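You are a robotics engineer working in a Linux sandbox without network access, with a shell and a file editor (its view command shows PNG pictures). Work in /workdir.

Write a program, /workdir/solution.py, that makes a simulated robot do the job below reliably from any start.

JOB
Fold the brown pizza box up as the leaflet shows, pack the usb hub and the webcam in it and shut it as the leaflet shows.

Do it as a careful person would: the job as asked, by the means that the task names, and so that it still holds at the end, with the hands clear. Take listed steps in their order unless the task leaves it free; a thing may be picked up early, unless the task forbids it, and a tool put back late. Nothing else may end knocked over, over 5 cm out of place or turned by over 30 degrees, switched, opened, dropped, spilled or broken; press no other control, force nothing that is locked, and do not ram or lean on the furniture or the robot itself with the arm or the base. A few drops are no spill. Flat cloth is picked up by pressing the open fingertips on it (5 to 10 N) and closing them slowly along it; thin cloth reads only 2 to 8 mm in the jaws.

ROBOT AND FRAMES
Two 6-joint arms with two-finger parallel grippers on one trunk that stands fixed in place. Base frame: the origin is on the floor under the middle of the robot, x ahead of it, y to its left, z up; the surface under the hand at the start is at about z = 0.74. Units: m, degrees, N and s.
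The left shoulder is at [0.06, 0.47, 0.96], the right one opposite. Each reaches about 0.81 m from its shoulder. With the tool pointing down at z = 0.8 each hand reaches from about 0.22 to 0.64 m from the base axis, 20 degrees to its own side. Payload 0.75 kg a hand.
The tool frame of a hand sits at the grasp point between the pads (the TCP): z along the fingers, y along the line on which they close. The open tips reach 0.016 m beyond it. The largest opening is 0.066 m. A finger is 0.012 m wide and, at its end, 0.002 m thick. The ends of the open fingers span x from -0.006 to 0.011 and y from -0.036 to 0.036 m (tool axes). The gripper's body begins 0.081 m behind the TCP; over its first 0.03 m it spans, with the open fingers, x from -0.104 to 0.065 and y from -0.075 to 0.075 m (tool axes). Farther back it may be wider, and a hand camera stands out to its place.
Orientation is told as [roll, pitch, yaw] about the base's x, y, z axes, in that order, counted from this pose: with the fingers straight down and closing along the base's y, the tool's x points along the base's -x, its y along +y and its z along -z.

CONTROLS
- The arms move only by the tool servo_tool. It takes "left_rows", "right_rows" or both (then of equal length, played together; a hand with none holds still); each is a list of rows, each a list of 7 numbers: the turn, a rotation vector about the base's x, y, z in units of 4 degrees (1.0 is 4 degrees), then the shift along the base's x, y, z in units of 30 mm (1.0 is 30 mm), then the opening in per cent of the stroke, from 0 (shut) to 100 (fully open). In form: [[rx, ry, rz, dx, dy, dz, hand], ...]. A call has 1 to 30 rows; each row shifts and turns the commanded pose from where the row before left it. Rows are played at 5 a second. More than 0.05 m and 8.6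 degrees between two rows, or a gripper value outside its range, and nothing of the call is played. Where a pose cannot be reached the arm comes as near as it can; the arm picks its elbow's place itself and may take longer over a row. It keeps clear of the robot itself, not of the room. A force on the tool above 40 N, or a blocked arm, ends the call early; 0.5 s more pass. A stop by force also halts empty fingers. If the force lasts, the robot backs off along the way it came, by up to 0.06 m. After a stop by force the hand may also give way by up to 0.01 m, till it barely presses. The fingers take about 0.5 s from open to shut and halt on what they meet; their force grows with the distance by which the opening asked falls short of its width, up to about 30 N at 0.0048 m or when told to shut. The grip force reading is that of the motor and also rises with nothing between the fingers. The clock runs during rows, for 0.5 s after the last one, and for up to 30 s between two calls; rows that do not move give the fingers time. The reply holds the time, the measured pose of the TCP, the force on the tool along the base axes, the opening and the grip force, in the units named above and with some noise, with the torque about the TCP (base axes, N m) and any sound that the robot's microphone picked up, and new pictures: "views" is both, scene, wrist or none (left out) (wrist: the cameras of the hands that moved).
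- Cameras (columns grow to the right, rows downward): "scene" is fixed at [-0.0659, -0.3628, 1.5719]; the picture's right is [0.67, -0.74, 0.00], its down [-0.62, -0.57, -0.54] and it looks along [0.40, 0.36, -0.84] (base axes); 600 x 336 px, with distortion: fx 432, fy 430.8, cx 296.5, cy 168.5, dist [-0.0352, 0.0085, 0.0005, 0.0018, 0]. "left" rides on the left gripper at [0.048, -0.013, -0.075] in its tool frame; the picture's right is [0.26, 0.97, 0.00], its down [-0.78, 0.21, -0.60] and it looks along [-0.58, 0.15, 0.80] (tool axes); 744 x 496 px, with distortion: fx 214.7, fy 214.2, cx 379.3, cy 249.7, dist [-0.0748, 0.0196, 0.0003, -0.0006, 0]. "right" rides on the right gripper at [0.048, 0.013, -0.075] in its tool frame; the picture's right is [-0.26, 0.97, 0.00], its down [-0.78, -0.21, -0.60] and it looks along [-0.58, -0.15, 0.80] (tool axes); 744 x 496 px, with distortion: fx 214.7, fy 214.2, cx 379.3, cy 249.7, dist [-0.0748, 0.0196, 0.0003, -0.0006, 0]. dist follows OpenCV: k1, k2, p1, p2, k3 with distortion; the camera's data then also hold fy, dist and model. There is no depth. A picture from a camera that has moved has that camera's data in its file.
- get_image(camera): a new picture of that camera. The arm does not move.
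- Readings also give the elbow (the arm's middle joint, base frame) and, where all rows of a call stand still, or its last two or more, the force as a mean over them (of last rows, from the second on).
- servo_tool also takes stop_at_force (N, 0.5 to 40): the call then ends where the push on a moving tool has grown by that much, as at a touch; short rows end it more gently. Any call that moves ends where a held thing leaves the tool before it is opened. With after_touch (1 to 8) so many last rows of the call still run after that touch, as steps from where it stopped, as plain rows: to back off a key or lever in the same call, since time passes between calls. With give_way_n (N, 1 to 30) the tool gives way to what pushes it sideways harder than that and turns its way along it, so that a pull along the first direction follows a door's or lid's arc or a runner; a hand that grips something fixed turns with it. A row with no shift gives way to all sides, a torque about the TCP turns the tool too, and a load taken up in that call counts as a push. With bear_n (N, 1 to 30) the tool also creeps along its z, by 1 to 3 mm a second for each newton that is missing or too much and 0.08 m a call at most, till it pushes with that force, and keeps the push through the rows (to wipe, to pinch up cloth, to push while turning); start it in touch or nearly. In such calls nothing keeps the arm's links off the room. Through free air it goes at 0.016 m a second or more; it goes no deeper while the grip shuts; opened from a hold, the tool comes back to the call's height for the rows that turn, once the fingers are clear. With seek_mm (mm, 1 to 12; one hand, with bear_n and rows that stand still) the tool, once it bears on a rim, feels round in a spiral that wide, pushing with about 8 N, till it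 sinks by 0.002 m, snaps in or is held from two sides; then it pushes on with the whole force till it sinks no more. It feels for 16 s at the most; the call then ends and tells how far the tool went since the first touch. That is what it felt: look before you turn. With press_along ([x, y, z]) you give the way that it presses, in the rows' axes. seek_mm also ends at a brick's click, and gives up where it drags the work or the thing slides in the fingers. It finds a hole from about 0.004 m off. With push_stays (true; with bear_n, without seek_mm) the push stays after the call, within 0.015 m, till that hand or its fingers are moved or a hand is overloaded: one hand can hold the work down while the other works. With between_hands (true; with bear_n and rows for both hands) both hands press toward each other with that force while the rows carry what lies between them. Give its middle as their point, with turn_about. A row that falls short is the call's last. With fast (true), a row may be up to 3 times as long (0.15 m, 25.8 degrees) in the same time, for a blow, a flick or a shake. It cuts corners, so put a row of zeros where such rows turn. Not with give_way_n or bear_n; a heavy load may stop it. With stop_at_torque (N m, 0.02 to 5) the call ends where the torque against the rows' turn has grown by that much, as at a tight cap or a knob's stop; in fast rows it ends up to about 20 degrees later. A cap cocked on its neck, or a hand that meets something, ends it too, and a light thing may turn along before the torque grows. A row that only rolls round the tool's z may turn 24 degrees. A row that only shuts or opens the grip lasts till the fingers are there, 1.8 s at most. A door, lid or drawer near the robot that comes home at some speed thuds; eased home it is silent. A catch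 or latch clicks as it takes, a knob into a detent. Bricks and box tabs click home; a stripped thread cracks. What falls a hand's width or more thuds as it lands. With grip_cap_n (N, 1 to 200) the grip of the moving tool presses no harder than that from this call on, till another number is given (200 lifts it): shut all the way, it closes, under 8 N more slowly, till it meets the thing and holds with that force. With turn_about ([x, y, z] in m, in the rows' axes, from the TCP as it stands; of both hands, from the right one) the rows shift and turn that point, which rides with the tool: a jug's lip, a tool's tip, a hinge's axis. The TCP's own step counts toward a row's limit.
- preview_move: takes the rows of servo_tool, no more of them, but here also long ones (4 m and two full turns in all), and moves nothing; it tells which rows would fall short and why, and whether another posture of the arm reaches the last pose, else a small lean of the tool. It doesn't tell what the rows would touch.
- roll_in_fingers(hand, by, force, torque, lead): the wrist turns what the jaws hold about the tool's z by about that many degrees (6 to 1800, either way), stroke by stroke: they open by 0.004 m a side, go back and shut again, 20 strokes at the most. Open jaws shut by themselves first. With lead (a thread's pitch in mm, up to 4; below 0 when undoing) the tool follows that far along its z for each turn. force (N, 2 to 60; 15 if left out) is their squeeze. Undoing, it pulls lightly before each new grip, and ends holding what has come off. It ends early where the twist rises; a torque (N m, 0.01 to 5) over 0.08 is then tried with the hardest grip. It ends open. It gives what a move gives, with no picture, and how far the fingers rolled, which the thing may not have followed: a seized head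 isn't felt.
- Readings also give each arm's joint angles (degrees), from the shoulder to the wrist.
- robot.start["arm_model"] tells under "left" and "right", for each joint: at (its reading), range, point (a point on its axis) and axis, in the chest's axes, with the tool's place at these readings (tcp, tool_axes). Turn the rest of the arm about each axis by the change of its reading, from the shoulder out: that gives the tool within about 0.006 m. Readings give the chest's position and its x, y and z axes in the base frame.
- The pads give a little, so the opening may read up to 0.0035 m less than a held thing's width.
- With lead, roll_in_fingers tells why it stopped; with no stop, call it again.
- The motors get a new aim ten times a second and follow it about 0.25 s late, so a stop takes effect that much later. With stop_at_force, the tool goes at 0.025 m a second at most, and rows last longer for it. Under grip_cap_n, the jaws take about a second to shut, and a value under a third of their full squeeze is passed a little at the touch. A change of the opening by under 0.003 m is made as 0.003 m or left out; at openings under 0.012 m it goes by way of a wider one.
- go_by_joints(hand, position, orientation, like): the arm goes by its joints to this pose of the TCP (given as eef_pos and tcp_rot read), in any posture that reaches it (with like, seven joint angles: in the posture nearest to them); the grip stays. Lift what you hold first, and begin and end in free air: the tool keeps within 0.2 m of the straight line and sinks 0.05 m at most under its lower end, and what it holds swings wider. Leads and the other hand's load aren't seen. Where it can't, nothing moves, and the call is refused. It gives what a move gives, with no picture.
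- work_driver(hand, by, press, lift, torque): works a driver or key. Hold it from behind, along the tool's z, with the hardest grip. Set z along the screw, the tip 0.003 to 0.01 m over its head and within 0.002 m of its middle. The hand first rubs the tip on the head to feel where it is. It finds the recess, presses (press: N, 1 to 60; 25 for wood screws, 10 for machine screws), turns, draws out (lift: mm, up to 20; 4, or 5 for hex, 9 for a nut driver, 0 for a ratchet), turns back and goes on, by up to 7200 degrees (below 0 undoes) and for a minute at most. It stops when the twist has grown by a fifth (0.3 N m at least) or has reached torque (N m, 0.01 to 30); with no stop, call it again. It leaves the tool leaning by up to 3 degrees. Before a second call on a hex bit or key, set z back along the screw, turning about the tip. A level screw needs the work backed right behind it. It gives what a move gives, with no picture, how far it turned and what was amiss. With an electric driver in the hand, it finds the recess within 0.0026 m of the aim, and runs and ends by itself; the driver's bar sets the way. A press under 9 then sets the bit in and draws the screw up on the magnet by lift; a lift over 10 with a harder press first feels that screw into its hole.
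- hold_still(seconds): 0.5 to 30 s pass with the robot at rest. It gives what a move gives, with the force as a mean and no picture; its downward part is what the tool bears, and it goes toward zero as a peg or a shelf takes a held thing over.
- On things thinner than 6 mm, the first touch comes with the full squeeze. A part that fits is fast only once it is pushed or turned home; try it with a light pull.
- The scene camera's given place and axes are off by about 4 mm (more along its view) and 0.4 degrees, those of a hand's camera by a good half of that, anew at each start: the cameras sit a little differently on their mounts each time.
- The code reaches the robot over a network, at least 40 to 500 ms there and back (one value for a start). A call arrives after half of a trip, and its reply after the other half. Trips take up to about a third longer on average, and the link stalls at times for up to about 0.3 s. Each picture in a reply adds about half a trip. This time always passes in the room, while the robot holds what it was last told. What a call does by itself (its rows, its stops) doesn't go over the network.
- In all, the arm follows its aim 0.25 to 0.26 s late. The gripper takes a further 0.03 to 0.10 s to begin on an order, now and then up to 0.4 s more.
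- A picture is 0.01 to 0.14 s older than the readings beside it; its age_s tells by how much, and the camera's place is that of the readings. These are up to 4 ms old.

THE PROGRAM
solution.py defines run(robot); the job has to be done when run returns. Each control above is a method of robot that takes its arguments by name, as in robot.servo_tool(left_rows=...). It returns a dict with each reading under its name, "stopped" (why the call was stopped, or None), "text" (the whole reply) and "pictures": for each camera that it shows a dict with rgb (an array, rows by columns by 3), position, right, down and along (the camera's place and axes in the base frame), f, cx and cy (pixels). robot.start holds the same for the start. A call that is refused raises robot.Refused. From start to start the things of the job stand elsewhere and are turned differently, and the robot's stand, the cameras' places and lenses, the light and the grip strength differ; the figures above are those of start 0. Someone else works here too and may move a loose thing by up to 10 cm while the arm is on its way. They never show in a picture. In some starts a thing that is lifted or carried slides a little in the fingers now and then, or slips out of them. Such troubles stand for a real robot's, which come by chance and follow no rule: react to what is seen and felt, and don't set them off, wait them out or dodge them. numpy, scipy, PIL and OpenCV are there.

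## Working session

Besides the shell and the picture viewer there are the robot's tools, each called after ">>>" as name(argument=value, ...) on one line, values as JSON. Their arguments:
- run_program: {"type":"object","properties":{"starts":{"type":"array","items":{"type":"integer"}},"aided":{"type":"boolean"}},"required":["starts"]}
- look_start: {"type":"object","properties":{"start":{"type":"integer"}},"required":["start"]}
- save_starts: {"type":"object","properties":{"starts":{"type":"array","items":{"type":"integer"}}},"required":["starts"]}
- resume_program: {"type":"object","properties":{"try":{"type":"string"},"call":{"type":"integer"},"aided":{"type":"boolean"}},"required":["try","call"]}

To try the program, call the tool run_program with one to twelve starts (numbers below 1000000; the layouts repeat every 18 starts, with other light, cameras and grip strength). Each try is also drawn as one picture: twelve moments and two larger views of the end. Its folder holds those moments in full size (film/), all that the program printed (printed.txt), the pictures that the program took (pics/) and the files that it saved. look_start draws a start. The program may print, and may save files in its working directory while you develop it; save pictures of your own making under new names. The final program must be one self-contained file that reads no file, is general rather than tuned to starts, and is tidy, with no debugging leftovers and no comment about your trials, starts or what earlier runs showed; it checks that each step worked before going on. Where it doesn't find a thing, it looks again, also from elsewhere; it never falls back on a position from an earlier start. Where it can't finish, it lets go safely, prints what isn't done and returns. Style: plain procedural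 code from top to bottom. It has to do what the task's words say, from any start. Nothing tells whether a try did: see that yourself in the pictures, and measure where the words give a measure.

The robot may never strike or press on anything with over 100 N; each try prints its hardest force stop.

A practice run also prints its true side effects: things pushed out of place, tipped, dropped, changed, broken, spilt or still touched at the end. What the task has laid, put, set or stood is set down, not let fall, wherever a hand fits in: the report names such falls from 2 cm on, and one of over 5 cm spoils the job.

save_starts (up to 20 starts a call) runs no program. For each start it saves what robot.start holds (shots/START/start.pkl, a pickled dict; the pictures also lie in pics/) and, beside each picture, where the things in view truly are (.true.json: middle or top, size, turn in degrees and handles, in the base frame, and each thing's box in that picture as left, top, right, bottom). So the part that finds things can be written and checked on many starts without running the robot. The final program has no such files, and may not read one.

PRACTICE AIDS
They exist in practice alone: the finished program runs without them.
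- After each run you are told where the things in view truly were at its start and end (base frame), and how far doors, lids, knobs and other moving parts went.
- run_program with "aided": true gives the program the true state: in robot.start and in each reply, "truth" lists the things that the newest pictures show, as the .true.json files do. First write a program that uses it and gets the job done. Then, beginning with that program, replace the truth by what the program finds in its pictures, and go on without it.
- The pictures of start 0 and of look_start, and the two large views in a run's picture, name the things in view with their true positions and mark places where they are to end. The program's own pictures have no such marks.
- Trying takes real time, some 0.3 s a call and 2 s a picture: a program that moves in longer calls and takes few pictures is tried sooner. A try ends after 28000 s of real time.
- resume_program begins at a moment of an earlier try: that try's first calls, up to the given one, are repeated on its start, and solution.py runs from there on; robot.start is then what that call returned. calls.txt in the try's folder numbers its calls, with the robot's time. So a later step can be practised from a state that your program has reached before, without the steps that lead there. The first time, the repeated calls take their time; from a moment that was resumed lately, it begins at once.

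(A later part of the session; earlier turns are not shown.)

```bash
cd /workdir/dev2; cat see.py; cat move.py
```

```text
# ---------------------------------------------------------------- pictures


def project(cam, points):
    d = np.asarray(points, float) - cam['position']
    z = d @ cam['along']
    x, y = d @ cam['right'] / np.maximum(z, 1e-4), d @ cam['down'] / np.maximum(z, 1e-4)
    k1, k2, p1, p2, k3 = cam['dist']
    r2 = np.minimum(x * x + y * y, 9)
    s = 1 + r2 * (k1 + r2 * (k2 + r2 * k3))
    u = x * s + 2 * p1 * x * y + p2 * (r2 + 2 * x * x)
    v = y * s + 2 * p2 * x * y + p1 * (r2 + 2 * y * y)
    uv = np.stack([cam['f'] * u + cam['cx'], cam['fy'] * v + cam['cy']], -1)
    return np.where(((z < 0.005) | (r2 >= 9))[..., None], -1e4, uv)


def rays_of(cam, uv):
    K = np.array([[cam['f'], 0, cam['cx']], [0, cam['fy'], cam['cy']], [0, 0, 1.0]])
    xy = cv2.undistortPointsIter(np.asarray(uv, float).reshape(-1, 1, 2), K, np.asarray(cam['dist'], float), None, None,
                                 (cv2.TERM_CRITERIA_COUNT, 12, 0)).reshape(-1, 2)
    return xy[:, :1] * cam['right'] + xy[:, 1:] * cam['down'] + cam['along']


def sample(image, uv):
    flat = uv.reshape(-1, uv.shape[-2], 2).astype(np.float32)
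    out = cv2.remap(image, flat[..., 0], flat[..., 1], cv2.INTER_LINEAR, borderMode=cv2.BORDER_CONSTANT, borderValue=0)
    return out.reshape(uv.shape[:-1])


def pixel_grid(cam, step):
    rows, columns = cam['rgb'].shape[:2]
    return np.mgrid[2:columns:step, 2:rows:step].reshape(2, -1).T


def on_plane(cam, uv, height):
    """Where the rays through these pixels come down to a height."""
    rays = rays_of(cam, uv)
    return cam['position'] + rays * ((height - cam['position'][2]) / np.minimum(rays[:, 2:], -1e-3))


def table_colour(cam):
    """The colour of the bright parts of the table before the robot."""
    uv = pixel_grid(cam, 5)
    spot = on_plane(cam, uv, TABLE)
    near = (spot[:, 0] > 0.15) & (spot[:, 0] < 0.65) & (np.abs(spot[:, 1] - 0.1) < 0.5)
    colour = cv2.blur(cam['rgb'], (5, 5))[uv[:, 1], uv[:, 0]][near | (near.sum() < 500)].astype(float) + 1
    return np.median(colour[colour[:, 2] >= np.percentile(colour[:, 2], 85)], 0)


def true_camera(view):
    """The camera as estimated; 'levers' tells how each of its errors turns and shifts it."""
    e = world.x[ERRORS[view['name']]]
    if view['name'] == 'scene':
        place, axes = view['position'] + e[3:], from_rotvec(e[:3]) @ np.array([view['right'], view['down'], view['along']]).T
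        levers = np.eye(6)
    else:
        p, R, J = true_tool(view['name'], view['q'])
        place, axes = p + R @ (view['mount'][:, 0] + e[15:18]), R @ from_rotvec(e[12:15]) @ view['mount'][:, 1:]
        eye, none, shoulder = np.eye(3), np.zeros((3, 3)), rig.arms[view['name']].points[1]
        levers = np.block([[J[3:], eye, none, R, none, eye, none],
                           [J[:3] + np.cross(J[3:].T, place - p).T, np.cross(eye, place - shoulder).T, eye, none, R,
                            np.cross(eye, place - p).T, eye]])
    return dict(view, position=place, right=axes[:, 0], down=axes[:, 1], along=axes[:, 2], levers=levers)


def robot_mask(view):
    """The pixels of a picture that the robot's own hands, arms and platform may cover."""
    cam, (rows, columns) = true_camera(view), view['light'].shape
    platform = (on_plane(cam, pixel_grid(cam, 4), PLATFORM[1])[:, 0] < PLATFORM[0]) & (cam['position'][2] > PLATFORM[1])
    mask = cv2.resize(platform.reshape(-1, len(range(2, rows, 4))).T.astype(np.uint8), (columns, rows))
    cube = np.array(block(-0.04, 0.04, -0.04, 0.04, -0.04, 0.04))
    for hand in HANDS:
        q = read_joints(hand)
        (p, R, _), joints = true_tool(hand, q), forward(hand, q)[3]
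        parts = [p + part @ R.T for part in hand_parts(opening(hand))]
        links = [np.r_[joints[a] + cube, joints[b] + cube] for a, b in ((1, 2), (2, 4))]
        for part in parts[:6] if hand == view['name'] else parts + links:
            uv = project(cam, np.concatenate([part + t * (part[:, None] - part) for t in (0.0, 0.15, 0.3, 0.5)]).reshape(-1, 3))
            if np.sum(uv[:, 0] > -1e4) > 2:
                cv2.fillConvexPoly(mask, cv2.convexHull(uv[uv[:, 0] > -1e4].astype(np.int32)), 1)
    return cv2.dilate(mask, np.ones((7, 7))) > 0


def cardness(tint, light):
    """+1 on card, -1 on bright grey, 0 where it is too dark to tell."""
    return np.clip((tint / (light + 2) - 0.2) / 0.12, -1, 1) * np.clip((light - 30) / 14, 0, 1)


def prepare(name, cam):
    """A camera's picture with maps of how light and how brown each pixel is, and of what the robot leaves open."""
    rgb = cv2.GaussianBlur(cam['rgb'].astype(np.float32), (0, 0), 0.8) * (190 / world.white[name]).astype(np.float32)
    view = dict(cam, name=name, balanced=rgb, tint=rgb[..., 0] - rgb[..., 2], light=rgb.mean(2))
    if name in HANDS:
        p, R = read_pose(name)
        view['q'] = read_joints(name)
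        view['mount'] = R.T @ np.array([cam['position'] - p, cam['right'], cam['down'], cam['along']]).T
    card = cardness(view['tint'], view['light'])
    view['open'] = (~robot_mask(view) | (card > 0.9)).astype(np.float32)
    view['card'] = card * view['open']
    return view


def views_of(*cameras):
    """The pictures of the last reply, and new ones where it has none."""
    pictures = dict(rig.reply.get('pictures') or {})
    for name in cameras:
        if name not in pictures:
            pictures.update(rig.robot.get_image(camera=name)['pictures'])
    rig.reply = dict(rig.reply, pictures=pictures)
    return [prepare(name, pictures[name]) for name in cameras]


FINGER_OUTLINE = np.array([(-12.57, 2.87, -19), (-0.79, -0.23, 15.52), (9.0, 0.2, 16.56), (16.27, 15.09, -19)]) / 1000


def seat_camera(view):
    """Finds how a hand's camera sits on its mount from the outline of the open fingers in its picture."""
    shares = (np.linspace(0.05, 0.9, 12), np.linspace(0.25, 0.75, 5), np.linspace(0.1, 0.95, 12))
    half_gap = opening(view['name']) / 2000
    half = np.array([(a + (b - a) * t + (0, half_gap, 0), (b - a) / np.linalg.norm(b - a))
                     for a, b, ts in zip(FINGER_OUTLINE, FINGER_OUTLINE[1:], shares) for t in ts])
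    points, along = np.r_[half, half * (1, -1, 1)].transpose(1, 0, 2)
    middles = np.sign(points) * (0, half_gap + 0.003, 0) + (0.004, 0, 0)
    spread, e = HAND_SPREAD[12:18], np.zeros(6)

    def pixels(e, points):
        right, down, ahead = (from_rotvec(e[:3]) @ view['mount'][:, 1:]).T
        return project(dict(view, position=view['mount'][:, 0] + e[3:], right=right, down=down, along=ahead), points)
    for reach in (14, 10, 6, 4, 3, 3):
        uv = pixels(e, points)
        normal = (pixels(e, points + 0.001 * along) - uv)[:, ::-1] * (1, -1)
        normal *= (np.sign(np.sum((uv - pixels(e, middles)) * normal, 1)) / np.linalg.norm(normal, axis=1))[:, None]
        offsets = np.arange(-reach, reach + 0.1, 0.25)
        light = sample(view['light'], uv[:, None] + normal[:, None] * offsets[:, None])
        rise = light[:, 4:] - light[:, :-4]
        J = np.stack([np.sum((pixels(e + 1e-5 * k, points) - uv) * normal, 1) / 1e-5 for k in np.eye(6)], 1)
        miss = offsets[2:-2][rise.argmax(1)]
        offset, sure = miss + J @ e, np.clip((rise.max(1) - 4) / 8, 0, 1)
        for scale in (reach, reach / 2, max(reach / 4, 0.7)):
            weight = sure / (1 + (miss / scale) ** 2) ** 2
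            cov = np.linalg.inv(np.diag(spread ** -2.0) + J.T @ (J * weight[:, None]))
            e = cov @ (J.T @ (weight * offset))
            miss = offset - J @ e
    if np.sum(sure * (np.abs(miss) < 1)) > 0.4 * len(points):
        index = np.arange(12, 18) + ERRORS[view['name']].start
        doubt(index, 0, e)
        world.cov[np.ix_(index, index)] = cov


# ---------------------------------------------------------------- fitting the box's model to pictures

KIND_WEIGHT = np.array([1.0, 0.5, 0.3])
LOST = 0.4


def visible_edges(cam, frames):
    """The model's edge points that this camera sees: panel, place, pixel, outward normal and kind.

    Kind 0 stands against something else than card, 1 against card, and 2 is a crease that is nearly flat."""
    Rs, ps = frames
    R, eye = Rs[EDGE_PANEL], cam['position']
    mid = ps[EDGE_PANEL] + np.einsum('nij,nj->ni', R[:, :, :2], EDGE_PLACE)
    along = np.einsum('nij,nj->ni', R[:, :, :2], EDGE_ALONG)
    face = R[:, :, 2] * np.sign(np.einsum('ni,ni->n', R[:, :, 2], eye - mid))[:, None]
    out = np.cross(along, R[:, :, 2])
    crease = EDGE_ACROSS >= 0
    shows_cut = (np.einsum('ni,ni->n', out, eye - mid) > 0) & ~crease
    point = mid + face * np.where(shows_cut, -CARD / 2, CARD / 2)[:, None]
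    uv = project(cam, point)
    tangent = project(cam, point + 0.001 * along) - uv
    size = np.linalg.norm(tangent, axis=1)
    normal = np.c_[tangent[:, 1], -tangent[:, 0]] / np.maximum(size, 1e-6)[:, None]
    normal *= np.sign(np.einsum('ni,ni->n', normal, project(cam, point + 0.001 * out) - uv) + 1e-12)[:, None]
    clear = sample(cam['open'], uv[:, None] + normal[:, None] * np.array([-4, 4])[:, None]).min(1) > 0.9
    index = np.flatnonzero(clear & (size > 0.15) & (size < 20))
    if len(index) == 0:
        return index, point[index], uv[index], normal[index], index
    first, reach = cast(frames, eye, mid[index] - 0.0015 * out[index] - eye)
    shown = (first == EDGE_PANEL[index]) | ((1 - reach) * np.linalg.norm(mid[index] - eye, axis=1) < 0.0025)
    beyond, _ = cast(frames, eye, rays_of(cam, uv[index] + 3 * normal[index]))
    bend = np.einsum('ni,ni->n', R[index, :, 2], Rs[EDGE_ACROSS[index], :, 2])
    kind = np.where(beyond < 0, 0, np.where(crease[index] & (bend > 0.95), 2, 1))
    twice = crease[index] & (beyond == EDGE_ACROSS[index]) & (EDGE_ACROSS[index] > EDGE_PANEL[index])
    keep = shown & ~twice
    index = index[keep]
    return EDGE_PANEL[index], point[index], uv[index], normal[index], kind[keep]


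def edge_strength(view, uv, normal, kind, reach):
    """How much the picture looks like each edge, at each whole pixel along its normal."""
    offsets = np.arange(-reach - 4, reach + 5)
    tangent = np.c_[-normal[:, 1], normal[:, 0]]
    spots = uv[:, None, None] + normal[:, None, None] * offsets[:, None] + tangent[:, None, None] * np.array([-2, 0, 2])[:, None, None]
    tint, light, clear = (sample(view[name], spots).mean(1) for name in ('tint', 'light', 'open'))

    def near(a, shift):
        return a[:, 4 + shift:5 + shift + 2 * reach]
    card = cardness(tint, light) * (clear > 0.9)
    inner, outer = (near(card, -3) + near(card, -4)) / 2, np.minimum.reduce([near(card, k) for k in (2, 3, 4)])
    against_table = (near(tint, -1) - near(tint, 1)) / (0.2 * near(light, -3) + 4) * np.clip(inner * 2, 0, 1) * np.clip(-outer * 2, 0, 1)
    both = np.clip(2 * np.minimum(near(card, -3), near(card, 3)), 0, 1)
    against_card = np.abs(near(light, -1) - near(light, 1)) / (0.1 * near(light, 0) + 3) * both
    line = (np.minimum(near(light, -4), near(light, 4)) - near(light, 0)) / (0.08 * near(light, 0) + 2) * both
    return np.choose(kind[:, None], [against_table, against_card, line])


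def match_edges(cam, frames, reach):
    """The visible edge points, with how far along its normal the picture has each of them, and how surely."""
    panel, point, uv, normal, kind = visible_edges(cam, frames)
    offset = sure = np.zeros(0)
    if len(panel):
        strength = edge_strength(cam, uv, normal, kind, reach + 1)
        offsets = np.arange(-reach, reach + 1)
        peaks = (strength[:, 1:-1] >= strength[:, :-2]) & (strength[:, 1:-1] >= strength[:, 2:])
        best = (np.minimum(strength[:, 1:-1], 1) * peaks * (1 - 0.5 * np.abs(offsets) / reach)).argmax(1)
        rows = np.arange(len(best))
        a, b, c = strength[rows, best], strength[rows, best + 1], strength[rows, best + 2]
        offset = offsets[best] + np.clip(0.5 * (a - c) / np.minimum(a - 2 * b + c, -1e-6), -0.5, 0.5)
        sure = np.clip((b - 0.25) / 0.4, 0, 1) * peaks[rows, best]
    return SimpleNamespace(panel=panel, point=point, uv=uv, normal=normal, kind=kind, offset=offset, sure=sure)


def edge_slopes(cam, frames, edges):
    """How each edge point moves along its normal with each entry of the estimate."""
    Rs, ps = frames
    axes = np.array([R @ (*PANELS[hinge][2], 0) for hinge, R in zip(HINGES, Rs[1:])])
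    pivots = np.array([p + R @ (*PANELS[hinge][1], 0) / 1000 for hinge, R, p in zip(HINGES, Rs[1:], ps[1:])])
    point = edges.point
    pull = np.stack([np.einsum('ni,ni->n', project(cam, point + 1e-4 * e) - edges.uv, edges.normal) / 1e-4 for e in np.eye(3)], 1)
    J = np.zeros((len(point), len(world.x)))
    J[:, :2] = pull[:, :2]
    J[:, 2] = np.radians(np.cross(point - (*world.x[:2], 0), pull)[:, 2])
    J[:, FOLDS] = np.radians(np.einsum('nhi,hi->nh', np.cross(point[:, None] - pivots, pull[:, None]), axes)) * CARRIES[edges.panel]
    J[:, ERRORS[cam['name']]] = -np.c_[np.cross(point - cam['position'], pull), pull] @ cam['levers']
    return J


def fit(views, reaches, guess=None, without=()):
    """Moves the estimate till the model's edges, but for those on some hinges, lie on the pictures'. Gives its covariance."""
    prior, used = world.x.copy(), ~CARRIES[:, [HINGES.index(hinge) for hinge in without]].any(1)
    world.x = world.x if guess is None else guess
    for reach in reaches:
        frames, blocks = frames_now(), []
        for cam in map(true_camera, views):
            edges = match_edges(cam, frames, reach)
            trust = (KIND_WEIGHT * (1, reach <= 8, reach <= 4))[edges.kind] * used[edges.panel]
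            blocks.append((edge_slopes(cam, frames, edges), edges.offset, edges.sure * trust))
        J, miss, sure = (np.concatenate(b) for b in zip(*blocks))
        offset = miss + J @ (world.x - prior)
        for scale in (reach, reach / 2, reach / 4, max(reach / 6, 0.8)):
            weight = sure / (1 + (miss / scale) ** 2) ** 2 / (1 + reach / 3) ** 2
            cov = np.linalg.solve(np.eye(len(prior)) + world.cov @ (J.T @ (J * weight[:, None])), world.cov)
            change = cov @ (J.T @ (weight * offset))
            miss = offset - J @ change
        world.x = prior + change
    return (cov + cov.T) / 2


def coloured_rays(cam, step=8):
    """Rays through the pixels that are clearly card or clearly not, and what each counts when the model covers it."""
    uv = pixel_grid(cam, step)
    card = cam['card'][uv[:, 1], uv[:, 0]]
    return rays_of(cam, uv[np.abs(card) > 0.3]), card[np.abs(card) > 0.3] * step ** 2 / 90


def scan(views, expected):
    """Tries these folds together and one by one, from flat to beyond what is expected, and keeps what the pictures show."""
    cams = [true_camera(view) for view in views]
    rays = [coloured_rays(cam) for cam in cams]
    hoped = np.array(list(expected.values()), float)

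    def score(angles):
        frames = frames_now(**dict(zip(expected, angles)))
        if np.min(frames[1][EDGE_PANEL, 2] + np.einsum('ni,ni->n', frames[0][EDGE_PANEL, 2, :2], EDGE_PLACE)) < TABLE - 0.004:
            return -np.inf
        total = -np.sum(np.minimum(((angles - hoped) / 6) ** 2, 6 + np.abs(angles - hoped) / 15))
        for cam, (ray, worth) in zip(cams, rays):
            edges = match_edges(cam, frames, 4)
            total += worth @ (cast(frames, cam['position'], ray)[0] >= 0)
            total += KIND_WEIGHT[edges.kind] @ (edges.sure * (1 - np.abs(edges.offset) / 8) - 0.3)
        return total
    best = max([hoped * t for t in (np.arange(1.2, -0.01, -0.05) if len(hoped) > 1 else [1])], key=score)
    for unit, hinge in list(zip(np.eye(len(hoped)), expected)) * min(len(hoped), 2):
        lowest = -75 if 'ear' in hinge and expected[hinge] < 20 else -9
        best = max([best + unit * (a - best @ unit) for a in np.arange(expected[hinge] + 18, lowest, -3)], key=score)
        if PANELS[hinge][0] in expected and 'ear' not in hinge:
            trade = 1.25 * unit - np.eye(len(hoped))[list(expected).index(PANELS[hinge][0])]
            best = max([best + a * trade for a in range(-21, 22, 3)], key=score)
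    doubt([slot(hinge) for hinge in expected], 3, best)


def table_map(view, image, height=TABLE, step=0.004):
    """An image laid onto a level plane; rows run along x from 0, columns along y from -0.5."""
    x, y = np.mgrid[0:0.8:step, -0.5:0.7:step]
    return sample(image, project(true_camera(view), np.stack([x, y, np.full_like(x, height)], -1)))


def find_box(views, yaws):
    """Slides and turns the box's outline over the brown on the table; gives the share that fits, and x, y and yaw."""
    step, half, found = 0.004, 95, []
    maps = [cv2.copyMakeBorder(table_map(view, view['card']), half, half, half, half, cv2.BORDER_CONSTANT, value=0) for view in views]
    for yaw in yaws:
        frames, score = panel_frames((*world.x[:2], yaw), dict(zip(HINGES, world.x[FOLDS]))), 0
        for view, seen in zip(views, maps):
            eye, inside = true_camera(view)['position'], np.zeros((2 * half + 1, 2 * half + 1), np.float32)
            for name, R, p in zip(NAMES, *frames):
                corners = p + np.array(PANELS[name][3]) / 1000 @ R[:, :2].T - eye
                shadow = eye + corners * (eye[2] - TABLE) / np.maximum(-corners[:, 2:], 0.02)
                cv2.fillPoly(inside, [np.round((shadow[:, 1::-1] - world.x[1::-1]) / step + half).astype(np.int32)], 1)
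            shape = 2 * inside - cv2.dilate(inside, np.ones((9, 9)))
            score = score + cv2.matchTemplate(seen, shape, cv2.TM_CCORR) / np.abs(shape).sum()
        i, j = np.unravel_index(score.argmax(), score.shape)
        found.append((score[i, j], (i * step, j * step - 0.5, yaw)))
    return max(found)


def agreement(views):
    """The share of the model's outline that the pictures bear out, and how many of its points they show."""
    edges = [match_edges(true_camera(view), frames_now(), 3) for view in views]
    agrees = np.concatenate([(e.sure * (np.abs(e.offset) < 2.5))[e.kind == 0] for e in edges])
    return agrees.sum() / max(len(agrees), 1), len(agrees)


def estimate(views, moved=None, searched=False, **expected):
    """Updates the estimate from pictures, given where the box and some folds are expected."""
    loosen(BOX, (0.002, 0.002, 1))
    loosen(FOLDS, np.where(np.abs(world.x[FOLDS]) > 2, 1.0, 0.1))
    if moved is not None:
        doubt(BOX, (0.008, 0.008, 4), moved)
    for view in views:
        if view['name'] in HANDS:
            doubt(np.arange(18, 24) + ERRORS[view['name']].start, HAND_SPREAD[18:], 0)
    world.x[[slot(hinge) for hinge in expected]] = list(expected.values())
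    prior, guess = world.x.copy(), None
    if searched:
        guess = prior.copy()
        guess[BOX] = find_box(views, prior[2] + np.arange(-45, 46, 3))[1]
    if expected:
        fit(views, (16, 10, 6, 4), guess, without=expected)
        scan(views, expected)
        prior[[slot(hinge) for hinge in expected]] = [fold(hinge) for hinge in expected]
        guess, world.x = world.x, prior
    world.cov = fit(views, (10, 6, 4, 3, 3) if expected else (16, 10, 6, 4, 3, 3), guess)
    return agreement(views)


def look(*cameras, moved=None, **expected):
    """Measures the box, and searches for it where it is not at its place. Gives the views."""
    views, before = views_of(*cameras), (world.x.copy(), world.cov.copy())
    share, count = estimate(views, moved, **expected)
    if share > LOST or count < 25:
        return views
    views = views_of(*{*cameras, 'scene'})
    world.x, world.cov = before[0].copy(), before[1].copy()
    stayed = estimate(views, moved, **expected)[0], world.x, world.cov
    world.x, world.cov = before
    doubt(BOX, (0.1, 0.1, 30), moved)
    if estimate(views, searched=True, **expected)[0] < stayed[0] + 0.1:
        world.x, world.cov = stayed[1:]
    return views


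# ---------------------------------------------------------------- moving the hands

FRICTION = np.radians([0.15, 0.72, 0.32, 0.18, 0.25, 0.18])
STIFFNESS = np.array([50.0, 230.0, 200.0, 40.0, 150.0, 30.0])
DRAG = 9.0
NO_FORCE = np.zeros(3)
PARK = {'left': ((0.30, 0.46, 0.97), (0.4, -1, 0)), 'right': ((0.32, -0.25, 0.95), (0.4, 1, 0))}


def resync(hand):
    """Begins anew from where a hand is."""
    rig.command[hand], rig.aim[hand] = read_pose(hand), read_joints(hand)
    rig.way[hand], rig.force[hand] = np.zeros(6), NO_FORCE


def tip_at(hand, q):
    """The point between the fingertips' ends and the tool's axes, as they truly are at these joint readings."""
    p, R, _ = true_tool(hand, q)
    return p + R @ TIP, R


def tip_now(hand):
    return tip_at(hand, read_joints(hand))


def aimed_tip(hand):
    return tip_at(hand, rig.aim[hand])


def fingertip(hand, side):
    """Where the fingertip on this side of a hand is."""
    tip, R = tip_now(hand)
    return tip + R[:, 1] * np.sign(R[:, 1] @ side) * opening(hand) / 2000


def joints_for(hand, tip, R, q):
    """Joint readings near q that truly put the fingertips at this pose, and how far (m) they miss it."""
    shoulder, e = rig.arms[hand].points[1], world.x[ERRORS[hand]]
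    stand = from_rotvec(e[6:9])
    p = shoulder + stand.T @ (tip - R @ TIP - shoulder - e[9:12] - e[21:24])
    q, miss = inverse(hand, p, stand.T @ from_rotvec(-e[18:21]) @ R, q + e[:6])
    return q - e[:6], miss


def posture_for(hand, tip, R):
    """Joint readings for a pose with the elbow up and the wrist bent the usual way, or None."""
    arm, wrist = rig.arms[hand], tip - 0.216 * R[:, 2]
    q = np.array([math.atan2(*(wrist - arm.points[1])[1::-1]) * arm.axes[0, 2], 0.4, 1.7, 0.0, 0.0, 0.0])
    for _ in range(8):
        _, _, J, points = forward(hand, q)
        levers = np.cross(J[3:, :3].T, points[4] - points[:3]).T
        q[:3] += np.clip(np.linalg.lstsq(levers, wrist - points[4], rcond=None)[0], -0.4, 0.4)
    _, straight, J, _ = forward(hand, q)
    sense = np.sign(straight.T @ J[3:, 3:])
    q[3:] = Rotation.from_matrix(straight.T @ R).as_euler('ZYZ') * (sense[2, 0], sense[1, 1], sense[2, 2])
    q, miss = joints_for(hand, tip, R, np.clip(q, *arm.limits.T))
    return q if miss < 0.001 and q[4] > math.radians(12) else None


def commands_along(hand, path):
    """Poses to command for a list of (joints, force on the work, opening); each joint is led by its friction and its load."""
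    poses = []
    for q, force, grip in path:
        rig.way[hand] = np.clip(rig.way[hand] + (q - rig.aim[hand]) / np.radians(0.15), -1, 1)
        load = forward(hand, q)[2][:3].T @ force / STIFFNESS
        poses.append((*forward(hand, q + rig.way[hand] * FRICTION - rig.bias[hand] + load)[:2], grip))
        rig.aim[hand], rig.force[hand], rig.grip[hand] = q, force, grip
    return poses


def row_to(hand, p, R, grip):
    """The row that takes the commanded pose toward this one, as far as one row may."""
    shift, swing = p - rig.command[hand][0], rotvec(R @ rig.command[hand][1].T)
    share = 1 / max(1, np.linalg.norm(shift) / 0.048, np.linalg.norm(swing) / 0.147)
    rig.command[hand] = rig.command[hand][0] + share * shift, from_rotvec(share * swing) @ rig.command[hand][1]
    return [float(v) for v in (*np.degrees(share * swing) / 4, *share * shift / 0.03, np.clip(100 * grip / STROKE, 0, 100))]


def play(paths, see=False, **options):
    """Plays a path for one hand or for both. It goes on where something has only left the jaws; any other stop is trouble."""
    total = max(len(path) for path in paths.values())
    poses = {hand: commands_along(hand, path + path[-1:] * (total - len(path))) for hand, path in paths.items()}
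    done = 0
    while done < total:
        count = math.ceil((total - done) / math.ceil((total - done) / 30))
        rows = {hand + '_rows': [row_to(hand, *target) for target in poses[hand][done:done + count]] for hand in paths}
        try:
            rig.reply = rig.robot.servo_tool(**rows, views='wrist' if see and done + count == total else 'none', **options)
            rig.clicked = rig.clicked or 'click' in rig.reply['text']
            stop = rig.reply['stopped'] or ('out of reach' if 'out of reach' in rig.reply['text'] else '')
        except rig.robot.Refused as refusal:
            stop = 'refused, %s' % refusal
        if 'left the tool' in stop:
            for hand in paths:
                rig.command[hand] = read_pose(hand)
            row = re.search(r'row (\d+)', stop)
            count = max(1, min(int(row[1]) - 1 if row else count, total - done - 1))
        elif stop:
            for hand in paths:
                resync(hand)
            raise Trouble('a move was cut short: ' + stop)
        done += count


def line(hand, stations, speed):
    """A path through stations, which are dicts with any of these keys.

    tip, axes: the pose; back, shift: an offset from it along the fingers or in the base frame; force: the push on the work;
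    grip: the opening in mm; rows, speed: how long the stretch takes at least; swing: straight in the joints, not in space."""
    q, force, grip = rig.aim[hand], rig.force[hand], rig.grip[hand]
    (tip, R), path = aimed_tip(hand), []
    for station in stations:
        to_R = station.get('axes', R)
        to_tip = np.array(station.get('tip', tip), float) - station.get('back', 0) * to_R[:, 2] + station.get('shift', 0)
        to_force, grip = np.array(station.get('force', force), float), station.get('grip', grip)
        swing, too_far = rotvec(to_R @ R.T), Trouble('the %s hand cannot reach %s' % (hand, np.round(to_tip, 3)))
        if station.get('swing'):
            goal = posture_for(hand, to_tip, to_R)
            if goal is None:
                raise too_far
            count = math.ceil(max(np.linalg.norm(to_tip - tip) / 0.03, np.linalg.norm(swing) / 0.11, np.abs(goal - q).max() / 0.13, 1))
            path += [(q + (goal - q) * k / count, to_force, grip) for k in range(1, count + 1)]
            q = goal
        else:
            length = max(np.linalg.norm(to_tip - tip), 0.2 * np.linalg.norm(swing))
            count = max(station.get('rows', 1), math.ceil(length / station.get('speed', speed) * 5))
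            for t in np.arange(1, count + 1) / count:
                q, miss = joints_for(hand, tip + t * (to_tip - tip), from_rotvec(t * swing) @ R, q)
                if miss > 0.002 or q[4] < math.radians(8):
                    raise too_far
                path.append((q, force + t * (to_force - force), grip))
        tip, R, force = to_tip, to_R, to_force
    return path


def go(hand, stations, speed=0.06, **options):
    """A move that ends in touch with the work."""
    play({hand: line(hand, stations, speed)}, **options)


def go_free(hand, stations, speed=0.1, **options):
    """A move that ends in free air; what the joints then lack of their aim is taken into the next commands."""
    go(hand, stations, speed, **options)
    rig.bias[hand] = rig.bias[hand] + read_joints(hand) - rig.aim[hand]
    rig.aim[hand], rig.holds[hand] = read_joints(hand), None


def go_both(left, right, **options):
    """Moves both hands together, a row for each station."""
    play({'left': line('left', left, 1), 'right': line('right', right, 1)}, **options)


def wait(seconds):
    rig.reply = rig.robot.hold_still(seconds=seconds)


def withdraw(hand, back=0.08):
    go_free(hand, [dict(force=NO_FORCE, rows=2), dict(back=0.015, speed=0.05), dict(back=back - 0.015)], 0.12)


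def approach(hand, station, grip, back=0.07, **options):
    """Swings a hand to a place on the line of this station's fingers, short of it."""
    if rig.holds[hand]:
        withdraw(hand)
    go_free(hand, [dict(station, swing=True, back=back, grip=grip, force=NO_FORCE)], **options)


def axes_of(pointing, mount):
    """Tool axes with the fingers along pointing; the hand's mount lies toward mount, and its camera looks that way."""
    z = np.asarray(pointing, float) / np.linalg.norm(pointing)
    y = np.cross(mount, z)
    y /= np.linalg.norm(y)
    return np.array([np.cross(y, z), y, z]).T


def hover(hand, tip, mount, **options):
    approach(hand, dict(tip=tip, axes=axes_of(-UP, mount)), STROKE, back=0, **options)


def park(hand):
    hover(hand, *PARK[hand])


def box_way(x, y, z=0):
    """A direction in the box's frame, in the base frame."""
    return yawed(world.x[2]) @ (x, y, z)


def at(x, y, z):
    """A place in the box's frame, in the base frame."""
    return np.array([*world.x[:2], TABLE]) + box_way(x, y, z) / 1000


def pose(x, y, z, lean, mount, finger=None, gap=STROKE, **more):
    """A station in the box's frame, with degrees of lean toward X and Y, and the side of the hand's mount.

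    With finger, the place is that of the fingertip on that side, at an opening of gap mm."""
    R = axes_of(-box_way(*np.tan(np.radians(lean)), 1), box_way(*mount))
    tip = at(x, y, z)
    if finger is not None:
        tip = tip - np.sign(R[:, 1] @ box_way(*finger)) * R[:, 1] * gap / 2000
        more.setdefault('grip', gap)
    if 'force' in more:
        more['force'] = box_way(*more['force'])
    return dict(tip=tip, axes=R, **more)


def aim_at(hand, station, grip, back, cameras=()):
    """Brings a hand before a station, given as a function of the estimate, till a look finds the box still there."""
    for _ in range(4):
        aimed = station()
        approach(hand, aimed, grip, back, see=True)
        look(hand, *cameras)
        if np.linalg.norm(station()['tip'] - aimed['tip']) < 0.015:
            return
    raise Trouble('the box does not stay in its place')


def press_for(hand, force):
    """The downward push to command so that a hand which has just come down on something bears on it with this force."""
    return float(np.clip(0.75 * (force + DRAG - rig.reply[hand + '_contact_force'][2]), -8, 8) - rig.force[hand][2])
```

```bash
cd /workdir/dev2; sed -n 318,335p job.py; cat items.py; cat arm.py
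```

```text
def roll_station(curled):
    """The far fingertip on the inner wall, and from a curl of 60 degrees on the near one behind the front wall."""
    point, lean = on_inner_wall(89, curled, 42), np.interp(curled, (60, 100, 150), (35, 24, 0))
    gap = min(STROKE, (point[0] - np.interp(curled, (50, 85, 130), (-98, -88, -85))) / math.cos(math.radians(lean)))
    return front_station(point, lean, gap, 1, force=(0, 0, -4 * max(0, heading(curled)[1])))


def seat_tabs():
    """Pinches the rolled wall and draws its inner layer down till the tabs click into their slots."""
    go('right', [front_station((-78, 11), 0, 0, 1, force=NO_FORCE, rows=3), dict(rows=3)], 0.04)
    for down in (10, 15, 20):
        if opening('right') > 11:
            go('right', [dict(force=5 * UP, rows=3), dict(rows=3)], grip_cap_n=200)
        go('right', [dict(force=box_way(0, -10), rows=3), dict(rows=2)], grip_cap_n=6)
        go('right', [dict(force=box_way(0, -10, -down), rows=3), dict(rows=2)])
        if rig.clicked:
            return


# ---------------------------------------------------------------- the things to pack

# Length, width and height in m, and the X of each one's place in the box.
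ITEMS = {'usb hub': ((0.090, 0.034, 0.017), 27), 'webcam': ((0.074, 0.030, 0.019), -27)}
LOOKOUTS = [(0.36, -0.14, 0.98), (0.49, -0.17, 0.97), (0.30, -0.2, 0.97), (0.38, -0.28, 1.0), (0.33, -0.02, 0.97)]


def shade(view):
    """How light each pixel is, as a share of the brightest surfaces in its picture."""
    return view['light'] / np.percentile(view['light'], 92)


def likeness(view, name, strict):
    """How much each pixel has this item's colour (+1) or not (-1): teal for the hub, dark grey for the webcam."""
    red, green, blue = np.moveaxis(view['balanced'], -1, 0)
    teal = (np.minimum(green, blue) - red) / (view['light'] + 15)
    if name == 'usb hub':
        like = np.minimum((teal - 0.11 - 0.2 * strict) / 0.07, (blue / (green + 1) - 0.75) / 0.1)
    else:
        like = np.minimum((0.58 - 0.3 * strict - shade(view)) / 0.08, (0.18 - np.maximum(teal, view['tint'] / (view['light'] + 8))) / 0.07)
    return cv2.morphologyEx(np.clip(like, -1, 1).astype(np.float32), cv2.MORPH_CLOSE, np.ones((5, 5))) * view['open']


def footprint(name, spot, margin=0.0):
    """Points that cover an item at this x, y and yaw."""
    length, width, _ = ITEMS[name][0]
    grid = np.array(np.meshgrid(np.linspace(-1, 1, 11) * (length / 2 + margin), np.linspace(-1, 1, 5) * (width / 2 + margin)))
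    return grid.reshape(2, -1).T @ yawed(spot[2])[:2, :2].T + spot[:2]


def in_box_frame(points):
    return (points - world.x[:2]) @ yawed(world.x[2])[:2, :2] * 1000


def floor_under(spot):
    return TABLE + CARD * (np.abs(in_box_frame(np.array(spot[:2]))).max() < 80)


def outline_item(view, like, name, spot):
    """Refines an item's x, y and yaw till its outline holds the most of what looks like it."""
    cam, (length, width, height) = true_camera(view), ITEMS[name][0]
    corners = np.array(block(-length / 2, length / 2, -width / 2, width / 2, 0.001, height - 0.001))

    def misfit(change):
        uv = project(cam, corners @ yawed(spot[2] + change[2]).T + (*(spot[:2] + change[:2] / 1000), floor_under(spot)))
        mask = np.zeros(like.shape, np.uint8)
        cv2.fillConvexPoly(mask, cv2.convexHull(np.round(uv * 16).astype(np.int32)), 255, cv2.LINE_AA, 4)
        return -float(np.vdot(mask, like))
    best = minimize(misfit, np.zeros(3), method='Nelder-Mead', options=dict(initial_simplex=np.r_[np.zeros((1, 3)), 4 * np.eye(3)], maxfev=90))
    return spot + best.x * (0.001, 0.001, 1)


def has_ring(view, spot):
    """Whether a dark thing at this spot is lighter in its middle, as the webcam is round its lens."""
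    top = np.c_[footprint('webcam', spot, -0.005), np.full(55, floor_under(spot) + ITEMS['webcam'][0][2])]
    light = sample(view['light'], project(true_camera(view), top))
    middle = np.linalg.norm(top[:, :2] - spot[:2], axis=1) < 0.016
    return np.percentile(light[middle], 80) > 1.15 * np.median(light[~middle]) + 6


def patches(view, like, name):
    """The patches with an item's colour that have about its size: how badly each one fits, and its x, y and yaw."""
    step, (length, width, height) = 0.002, ITEMS[name][0]
    flat = (table_map(view, like, TABLE + 0.6 * height, step) > 0.2).astype(np.uint8)
    flat = cv2.morphologyEx(cv2.morphologyEx(flat, cv2.MORPH_CLOSE, np.ones((5, 5))), cv2.MORPH_OPEN, np.ones((3, 3)))
    for patch in cv2.findContours(flat, cv2.RETR_LIST, cv2.CHAIN_APPROX_NONE)[0]:
        corners = cv2.boxPoints(cv2.minAreaRect(patch))[:, ::-1] * step - (0, 0.5)
        short, long = sorted(np.diff(corners[:3], axis=0), key=np.linalg.norm)
        size = np.array([np.linalg.norm(long) / length, np.linalg.norm(short) / width])
        x, y = corners.mean(0)
        filled = cv2.contourArea(patch) * step ** 2 / max(size.prod() * length * width, 1e-9)
        if 0.8 < size[0] < 1.4 and 0.7 < size[1] < 1.8 and filled > 0.65 and 0.16 < x < 0.72 and abs(y) < 0.42:
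            yield np.abs(size - 1.05).sum() - 2 * filled, np.array([x, y, math.degrees(math.atan2(long[1], long[0]))])


def spot_item(view, name):
    """Where a picture shows an item on the table or in the box, as x, y and yaw, or None."""
    maps = [likeness(view, name, strict) for strict in (0, 0.5, 1)]
    found = [(misfit, spot, like) for like in maps for misfit, spot in patches(view, like, name)]
    for _, spot, like in sorted(found, key=lambda patch: patch[0]):
        spot = outline_item(view, like, name, spot)
        if name == 'usb hub' or has_ring(view, spot):
            return spot
    return None


def find_item(name):
    """Looks for an item with the right hand's camera from one place after another, and with the scene camera."""
    for lookout in LOOKOUTS:
        hover('right', lookout, (1, 0, 0), see=True)
        for camera in ('right', 'scene'):
            spot = spot_item(views_of(camera)[0], name)
            if spot is not None:
                world.items[name] = spot
                return
    raise Trouble('the %s is not to be seen' % name)


def clears_platform(tip, R):
    points = tip + (np.concatenate(hand_parts(STROKE)) - TIP) @ R.T
    return np.max(points[:, ::2] - PLATFORM, axis=1).min() > 0.012


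def grasp_at(spot, hold):
    """The station for an item at a spot; hold is the hand's lean along it and across it, and a turn by 0 or 180 degrees."""
    lean, slant, flip = hold
    R = yawed(spot[2] + flip) @ axes_of((*np.tan(np.radians([lean, slant])), -1), (1, 0, 0))
    return dict(tip=np.array([*spot[:2], floor_under(spot) + 0.004 + 0.016 * abs(math.tan(math.radians(slant)))]), axes=R)


def can_grasp(spot, hold):
    station = grasp_at(spot, hold)
    postures = [posture_for('right', station['tip'] + lift * UP, station['axes']) for lift in (0, 0.08)]
    return clears_platform(station['tip'], station['axes']) and all(q is not None and q[2] > 0.45 and abs(q[5]) < 2.9 for q in postures)


def choose_hold(spot, goal):
    """The most upright hold that works for taking an item and for setting it down, with the mount away from the shoulder if it can be."""
    outward = heading(spot[2]) @ (spot[:2] - rig.arms['right'].points[1, :2]) > 0
    for slant, lean, flip in itertools.product((0, 7, -7, 14, -14, 20, -20), (10, 22), (0, 180) if outward else (180, 0)):
        if can_grasp(spot, (lean, slant, flip)) and can_grasp(goal, (lean, slant, 0)):
            return lean, slant, flip
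    raise Trouble('an item lies out of reach')


def pick(name, goal):
    """Takes an item with the right hand, looking again on the way down. Gives the hold, or None if it missed."""
    width, steady = ITEMS[name][0][1] * 1000, 0
    for _ in range(8):
        spot = world.items[name]
        hold = choose_hold(spot, goal)
        station = grasp_at(spot, hold)
        above = UP * (0.035 if steady else 0.085)
        rise = UP * max(0, TABLE + above[2] - aimed_tip('right')[0][2])
        go_free('right', [dict(shift=rise), dict(station, shift=above, swing=True, grip=width + 24)], see=True)
        seen = spot_item(views_of('right')[0], name)
        if seen is None:
            go_free('right', [dict(shift=0.05 * UP)])
            find_item(name)
        else:
            world.items[name] = seen
        steady = (steady + 1) * (seen is not None and np.linalg.norm(seen[:2] - spot[:2]) < (0.006 if steady else 0.02))
        if steady == 2:
            station = grasp_at(seen, hold)
            go('right', [dict(station, shift=0.022 * UP), station, dict(rows=1)], 0.05)
            go('right', [dict(grip=0), dict(rows=3)], grip_cap_n=15)
            return hold if 12 < opening('right') < width + 5 else None
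    raise Trouble('the %s does not stay in its place' % name)


def let_go():
    go_free('right', [dict(grip=max(opening('right') + 12, 30), rows=3), dict(shift=0.03 * UP, speed=0.06), dict(shift=0.055 * UP)],
            grip_cap_n=200, see=True)


def bring(name, goal, there):
    """Carries an item to a spot and sets it down, till a look shows that it is there; goal is a function of the estimate."""
    for _ in range(5):
        if there(world.items[name]):
            return
        hold = pick(name, goal())
        if hold is not None:
            station = grasp_at(goal(), (*hold[:2], 0))
            height = 0.07 if floor_under(goal()) > TABLE else 0.035
            go_free('right', [dict(shift=0.015 * UP, speed=0.05), dict(shift=(height - 0.015) * UP), dict(station, shift=height * UP, swing=True)], see=True)
            if opening('right') > 12:
                look('right')
                go_free('right', [dict(grasp_at(goal(), (*hold[:2], 0)), shift=0.022 * UP)], 0.08)
            if opening('right') > 12:
                go('right', [grasp_at(goal(), (*hold[:2], 0)), dict(rows=1)], 0.04)
        let_go()
        seen = spot_item(look('right')[0], name)
        if seen is None:
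            find_item(name)
        else:
            world.items[name] = seen
    if not there(world.items[name]):
        raise Trouble('the %s could not be moved' % name)


def in_the_way(name, spot):
    """Whether an item lies where the blank will be slid, or where the right hand works before it."""
    points = footprint(name, spot, 0.012)
    for x, y, yaw in [*np.linspace(world.x[BOX], SPOTS['side+'], 6), SPOTS['side-'], SPOTS['front']]:
        local = (points - (x, y)) @ yawed(yaw)[:2, :2]
        if np.any(label_at(local) >= 0):
            return True
    return bool(np.any((np.abs(local[:, 0] - 0.01) < 0.03) & (local[:, 1] > -0.23)))


def free_spot(name):
    """The roomiest spot near by on the bare table where an item is not in the way."""
    bare = 0
    for lookout in LOOKOUTS[:3]:
        hover('right', lookout, (1, 0, 0), see=True)
        view = views_of('right')[0]
        bare = np.maximum(bare, table_map(view, ((shade(view) > 0.6) & (np.ptp(view['balanced'], axis=2) < 0.15 * view['light'])) * view['open']))
    bare = cv2.medianBlur((bare > 0.5).astype(np.uint8), 3)

    def cells(points):
        return np.round((points + (0, 0.5)) / 0.004).astype(np.int32)
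    cv2.fillConvexPoly(bare, cv2.convexHull(cells(footprint(name, world.items[name], 0.016))[:, ::-1].copy()), 1)
    room = cv2.distanceTransform(bare, cv2.DIST_L2, 5) * 0.004
    spots = [np.array([x, y, 0]) for x in np.arange(0.28, 0.53, 0.01) for y in np.arange(-0.27, -0.11, 0.01)]
    choices = [(min(room[tuple(cells(footprint(name, s)).T)].min(), 0.035) + 0.05 * s[1], k) for k, s in enumerate(spots)
               if not in_the_way(name, s + (0, 0.008, 0))]
    if not choices or max(choices)[0] < 0:
        raise Trouble('there is no room for the %s' % name)
    return spots[max(choices)[1]]


def make_room():
    for name in ITEMS:
        find_item(name)
    for name in sorted(ITEMS, key=lambda name: world.items[name][1]):
        if in_the_way(name, world.items[name]):
            goal = free_spot(name)
            bring(name, lambda: goal, lambda spot: not in_the_way(name, spot))


def packed(name, spot):
    """Whether an item lies in the box, clear of the wings, the flap and the other item's place."""
    x, y = in_box_frame(footprint(name, spot)).T
    x = x * np.sign(ITEMS[name][1])
    return x.min() > -2 and x.max() < 66 and y.min() > -63 and y.max() < 70


def pack():
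    park('left')
    for name, (_, x) in ITEMS.items():
        find_item(name)
        bring(name, lambda: np.array([*at(x, -3, 0)[:2], world.x[2] + 90]), lambda spot: packed(name, spot))


# ---------------------------------------------------------------- the arms and what is known

HANDS = ('left', 'right')
JOINTS = [0, 1, 3, 4, 5, 6]
TIP = np.array([0.004, 0.0, 0.016])
STROKE = 66.0
FINGER_PARTS = [block(-1, 9.5, -0.3, 1.5, 16.6) + block(-13, 16.5, 2, 15.5, -19),
                block(-13, 16.5, 2, 16, -19) + block(-19, 23, 3, 27, -24) + block(-28, 30, 3, 30, -52),
                block(-28, 30, 0, 30, -52) + block(-20, 20, -3, 26, -76)]
BODY_PARTS = [block(-20, 20, -74, 74, -98, -77), block(-42, 25, -25, 25, -225, -97),
              block(-120, -40, -24, 24, -138, -93), block(20, 66, -27, 27, -92, -68)]

# One estimate holds the box's x, y and yaw, its folds, and the errors of the arms and the scene camera.
# An arm's errors: joint zeros, turn and shift of its shoulder, of the camera on its mount, and a local rest.
BOX, FOLDS = slice(0, 3), slice(3, 17)
ERRORS = {'left': slice(17, 41), 'right': slice(41, 65), 'scene': slice(65, 71)}
HAND_SPREAD = np.array([0.02, 0.03, 0.03, 0.04, 0.04, 0.04] + [0.012] * 3 + [0.006] * 3
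                       + [0.004] * 3 + [0.002] * 3 + [0.003] * 3 + [0.0007] * 3)
SPREAD = np.r_[np.zeros(17), HAND_SPREAD, HAND_SPREAD, [0.007] * 3, [0.004] * 3]

world = SimpleNamespace(x=None, cov=None, white={}, items={})
rig = SimpleNamespace(robot=None, reply=None, arms={}, command={}, aim={}, way={}, bias={}, grip={}, force={}, holds={}, press={},
                      clicked=False)


def doubt(index, spread, value=None):
    """Forgets what is known of some entries of the estimate, but for a value and its spread."""
    index = np.arange(len(world.x))[index]
    world.cov[index, :] = 0
    world.cov[:, index] = 0
    world.cov[index, index] = np.square(spread)
    if value is not None:
        world.x[index] = value


def loosen(index, spread):
    index = np.arange(len(world.x))[index]
    world.cov[index, index] += np.square(spread)


def slot(hinge):
    return FOLDS.start + HINGES.index(hinge)


def fold(hinge):
    return world.x[slot(hinge)]


def frames_now(**folds):
    return panel_frames(world.x[BOX], dict(zip(HINGES, world.x[FOLDS]), **folds))


def read_chain(start, hand):
    """The joints of one arm in the base frame; joint angles are in radians."""
    model, chest, axes = start['arm_model'][hand], np.array(start['chest position']), np.array(start['chest axes'], float)
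    joint_axes = np.array(model['axis'])[JOINTS] @ axes
    return SimpleNamespace(zero=np.radians(model['at'])[JOINTS], limits=np.radians(model['range'])[JOINTS],
                           points=np.array(model['point'])[JOINTS] @ axes + chest,
                           axes=joint_axes / np.linalg.norm(joint_axes, axis=1)[:, None],
                           tcp=np.array(model['tcp']) @ axes + chest,
                           tool=Rotation.from_matrix((np.array(model['tool_axes']) @ axes).T).as_matrix())


def forward(hand, q):
    """The TCP, the tool's axes, the Jacobian and the joints' places."""
    arm = rig.arms[hand]
    R, p, axes, points = np.eye(3), np.zeros(3), [], []
    for axis, point, angle in zip(arm.axes, arm.points, q - arm.zero):
        axes.append(R @ axis)
        points.append(p + R @ point)
        R = R @ spin(axis, angle)
        p = points[-1] - R @ point
    tcp = p + R @ arm.tcp
    axes, points = np.array(axes), np.array(points)
    return tcp, R @ arm.tool, np.r_[np.cross(axes, tcp - points).T, axes.T], points


def inverse(hand, p, R, q):
    """Joint angles near q for this pose, and how far (m) they miss it."""
    for _ in range(40):
        tcp, axes, J, _ = forward(hand, q)
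        miss = np.r_[p - tcp, 0.2 * rotvec(R @ axes.T)]
        if np.linalg.norm(miss) < 5e-5:
            break
        J = J * np.array([1, 1, 1, 0.2, 0.2, 0.2])[:, None]
        step = np.linalg.solve(J.T @ J + 1e-5 * np.eye(6), J.T @ miss)
        q = np.clip(q + step * min(1, 0.4 / np.abs(step).max()), *rig.arms[hand].limits.T)
    return q, np.linalg.norm(miss)


def read_pose(hand):
    turn = Rotation.from_euler('xyz', rig.reply[hand + '_tcp_rot'], degrees=True).as_matrix()
    return np.array(rig.reply[hand + '_eef_pos'], float), turn @ np.diag([-1.0, 1.0, -1.0])


def read_joints(hand):
    return inverse(hand, *read_pose(hand), np.radians(rig.reply[hand + '_joint angles'])[JOINTS])[0]


def opening(hand):
    return rig.reply[hand + '_gripper_width'] * 1000


def true_tool(hand, q):
    """Where the TCP truly is at these joint readings, the tool's axes and the Jacobian."""
    shoulder, e = rig.arms[hand].points[1], world.x[ERRORS[hand]]
    p, R, J, _ = forward(hand, q + e[:6])
    stand = from_rotvec(e[6:9])
    return shoulder + stand @ (p - shoulder) + e[9:12] + e[21:24], from_rotvec(e[18:21]) @ stand @ R, J


def hand_parts(gap):
    """A hand as convex parts, in m in its tool frame; the first six are its fingers."""
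    fingers = [(np.array(part) + (0, gap / 2, 0)) * (1, side, 1) for part in FINGER_PARTS for side in (1, -1)]
    return [np.array(part) / 1000 for part in fingers + BODY_PARTS]
```

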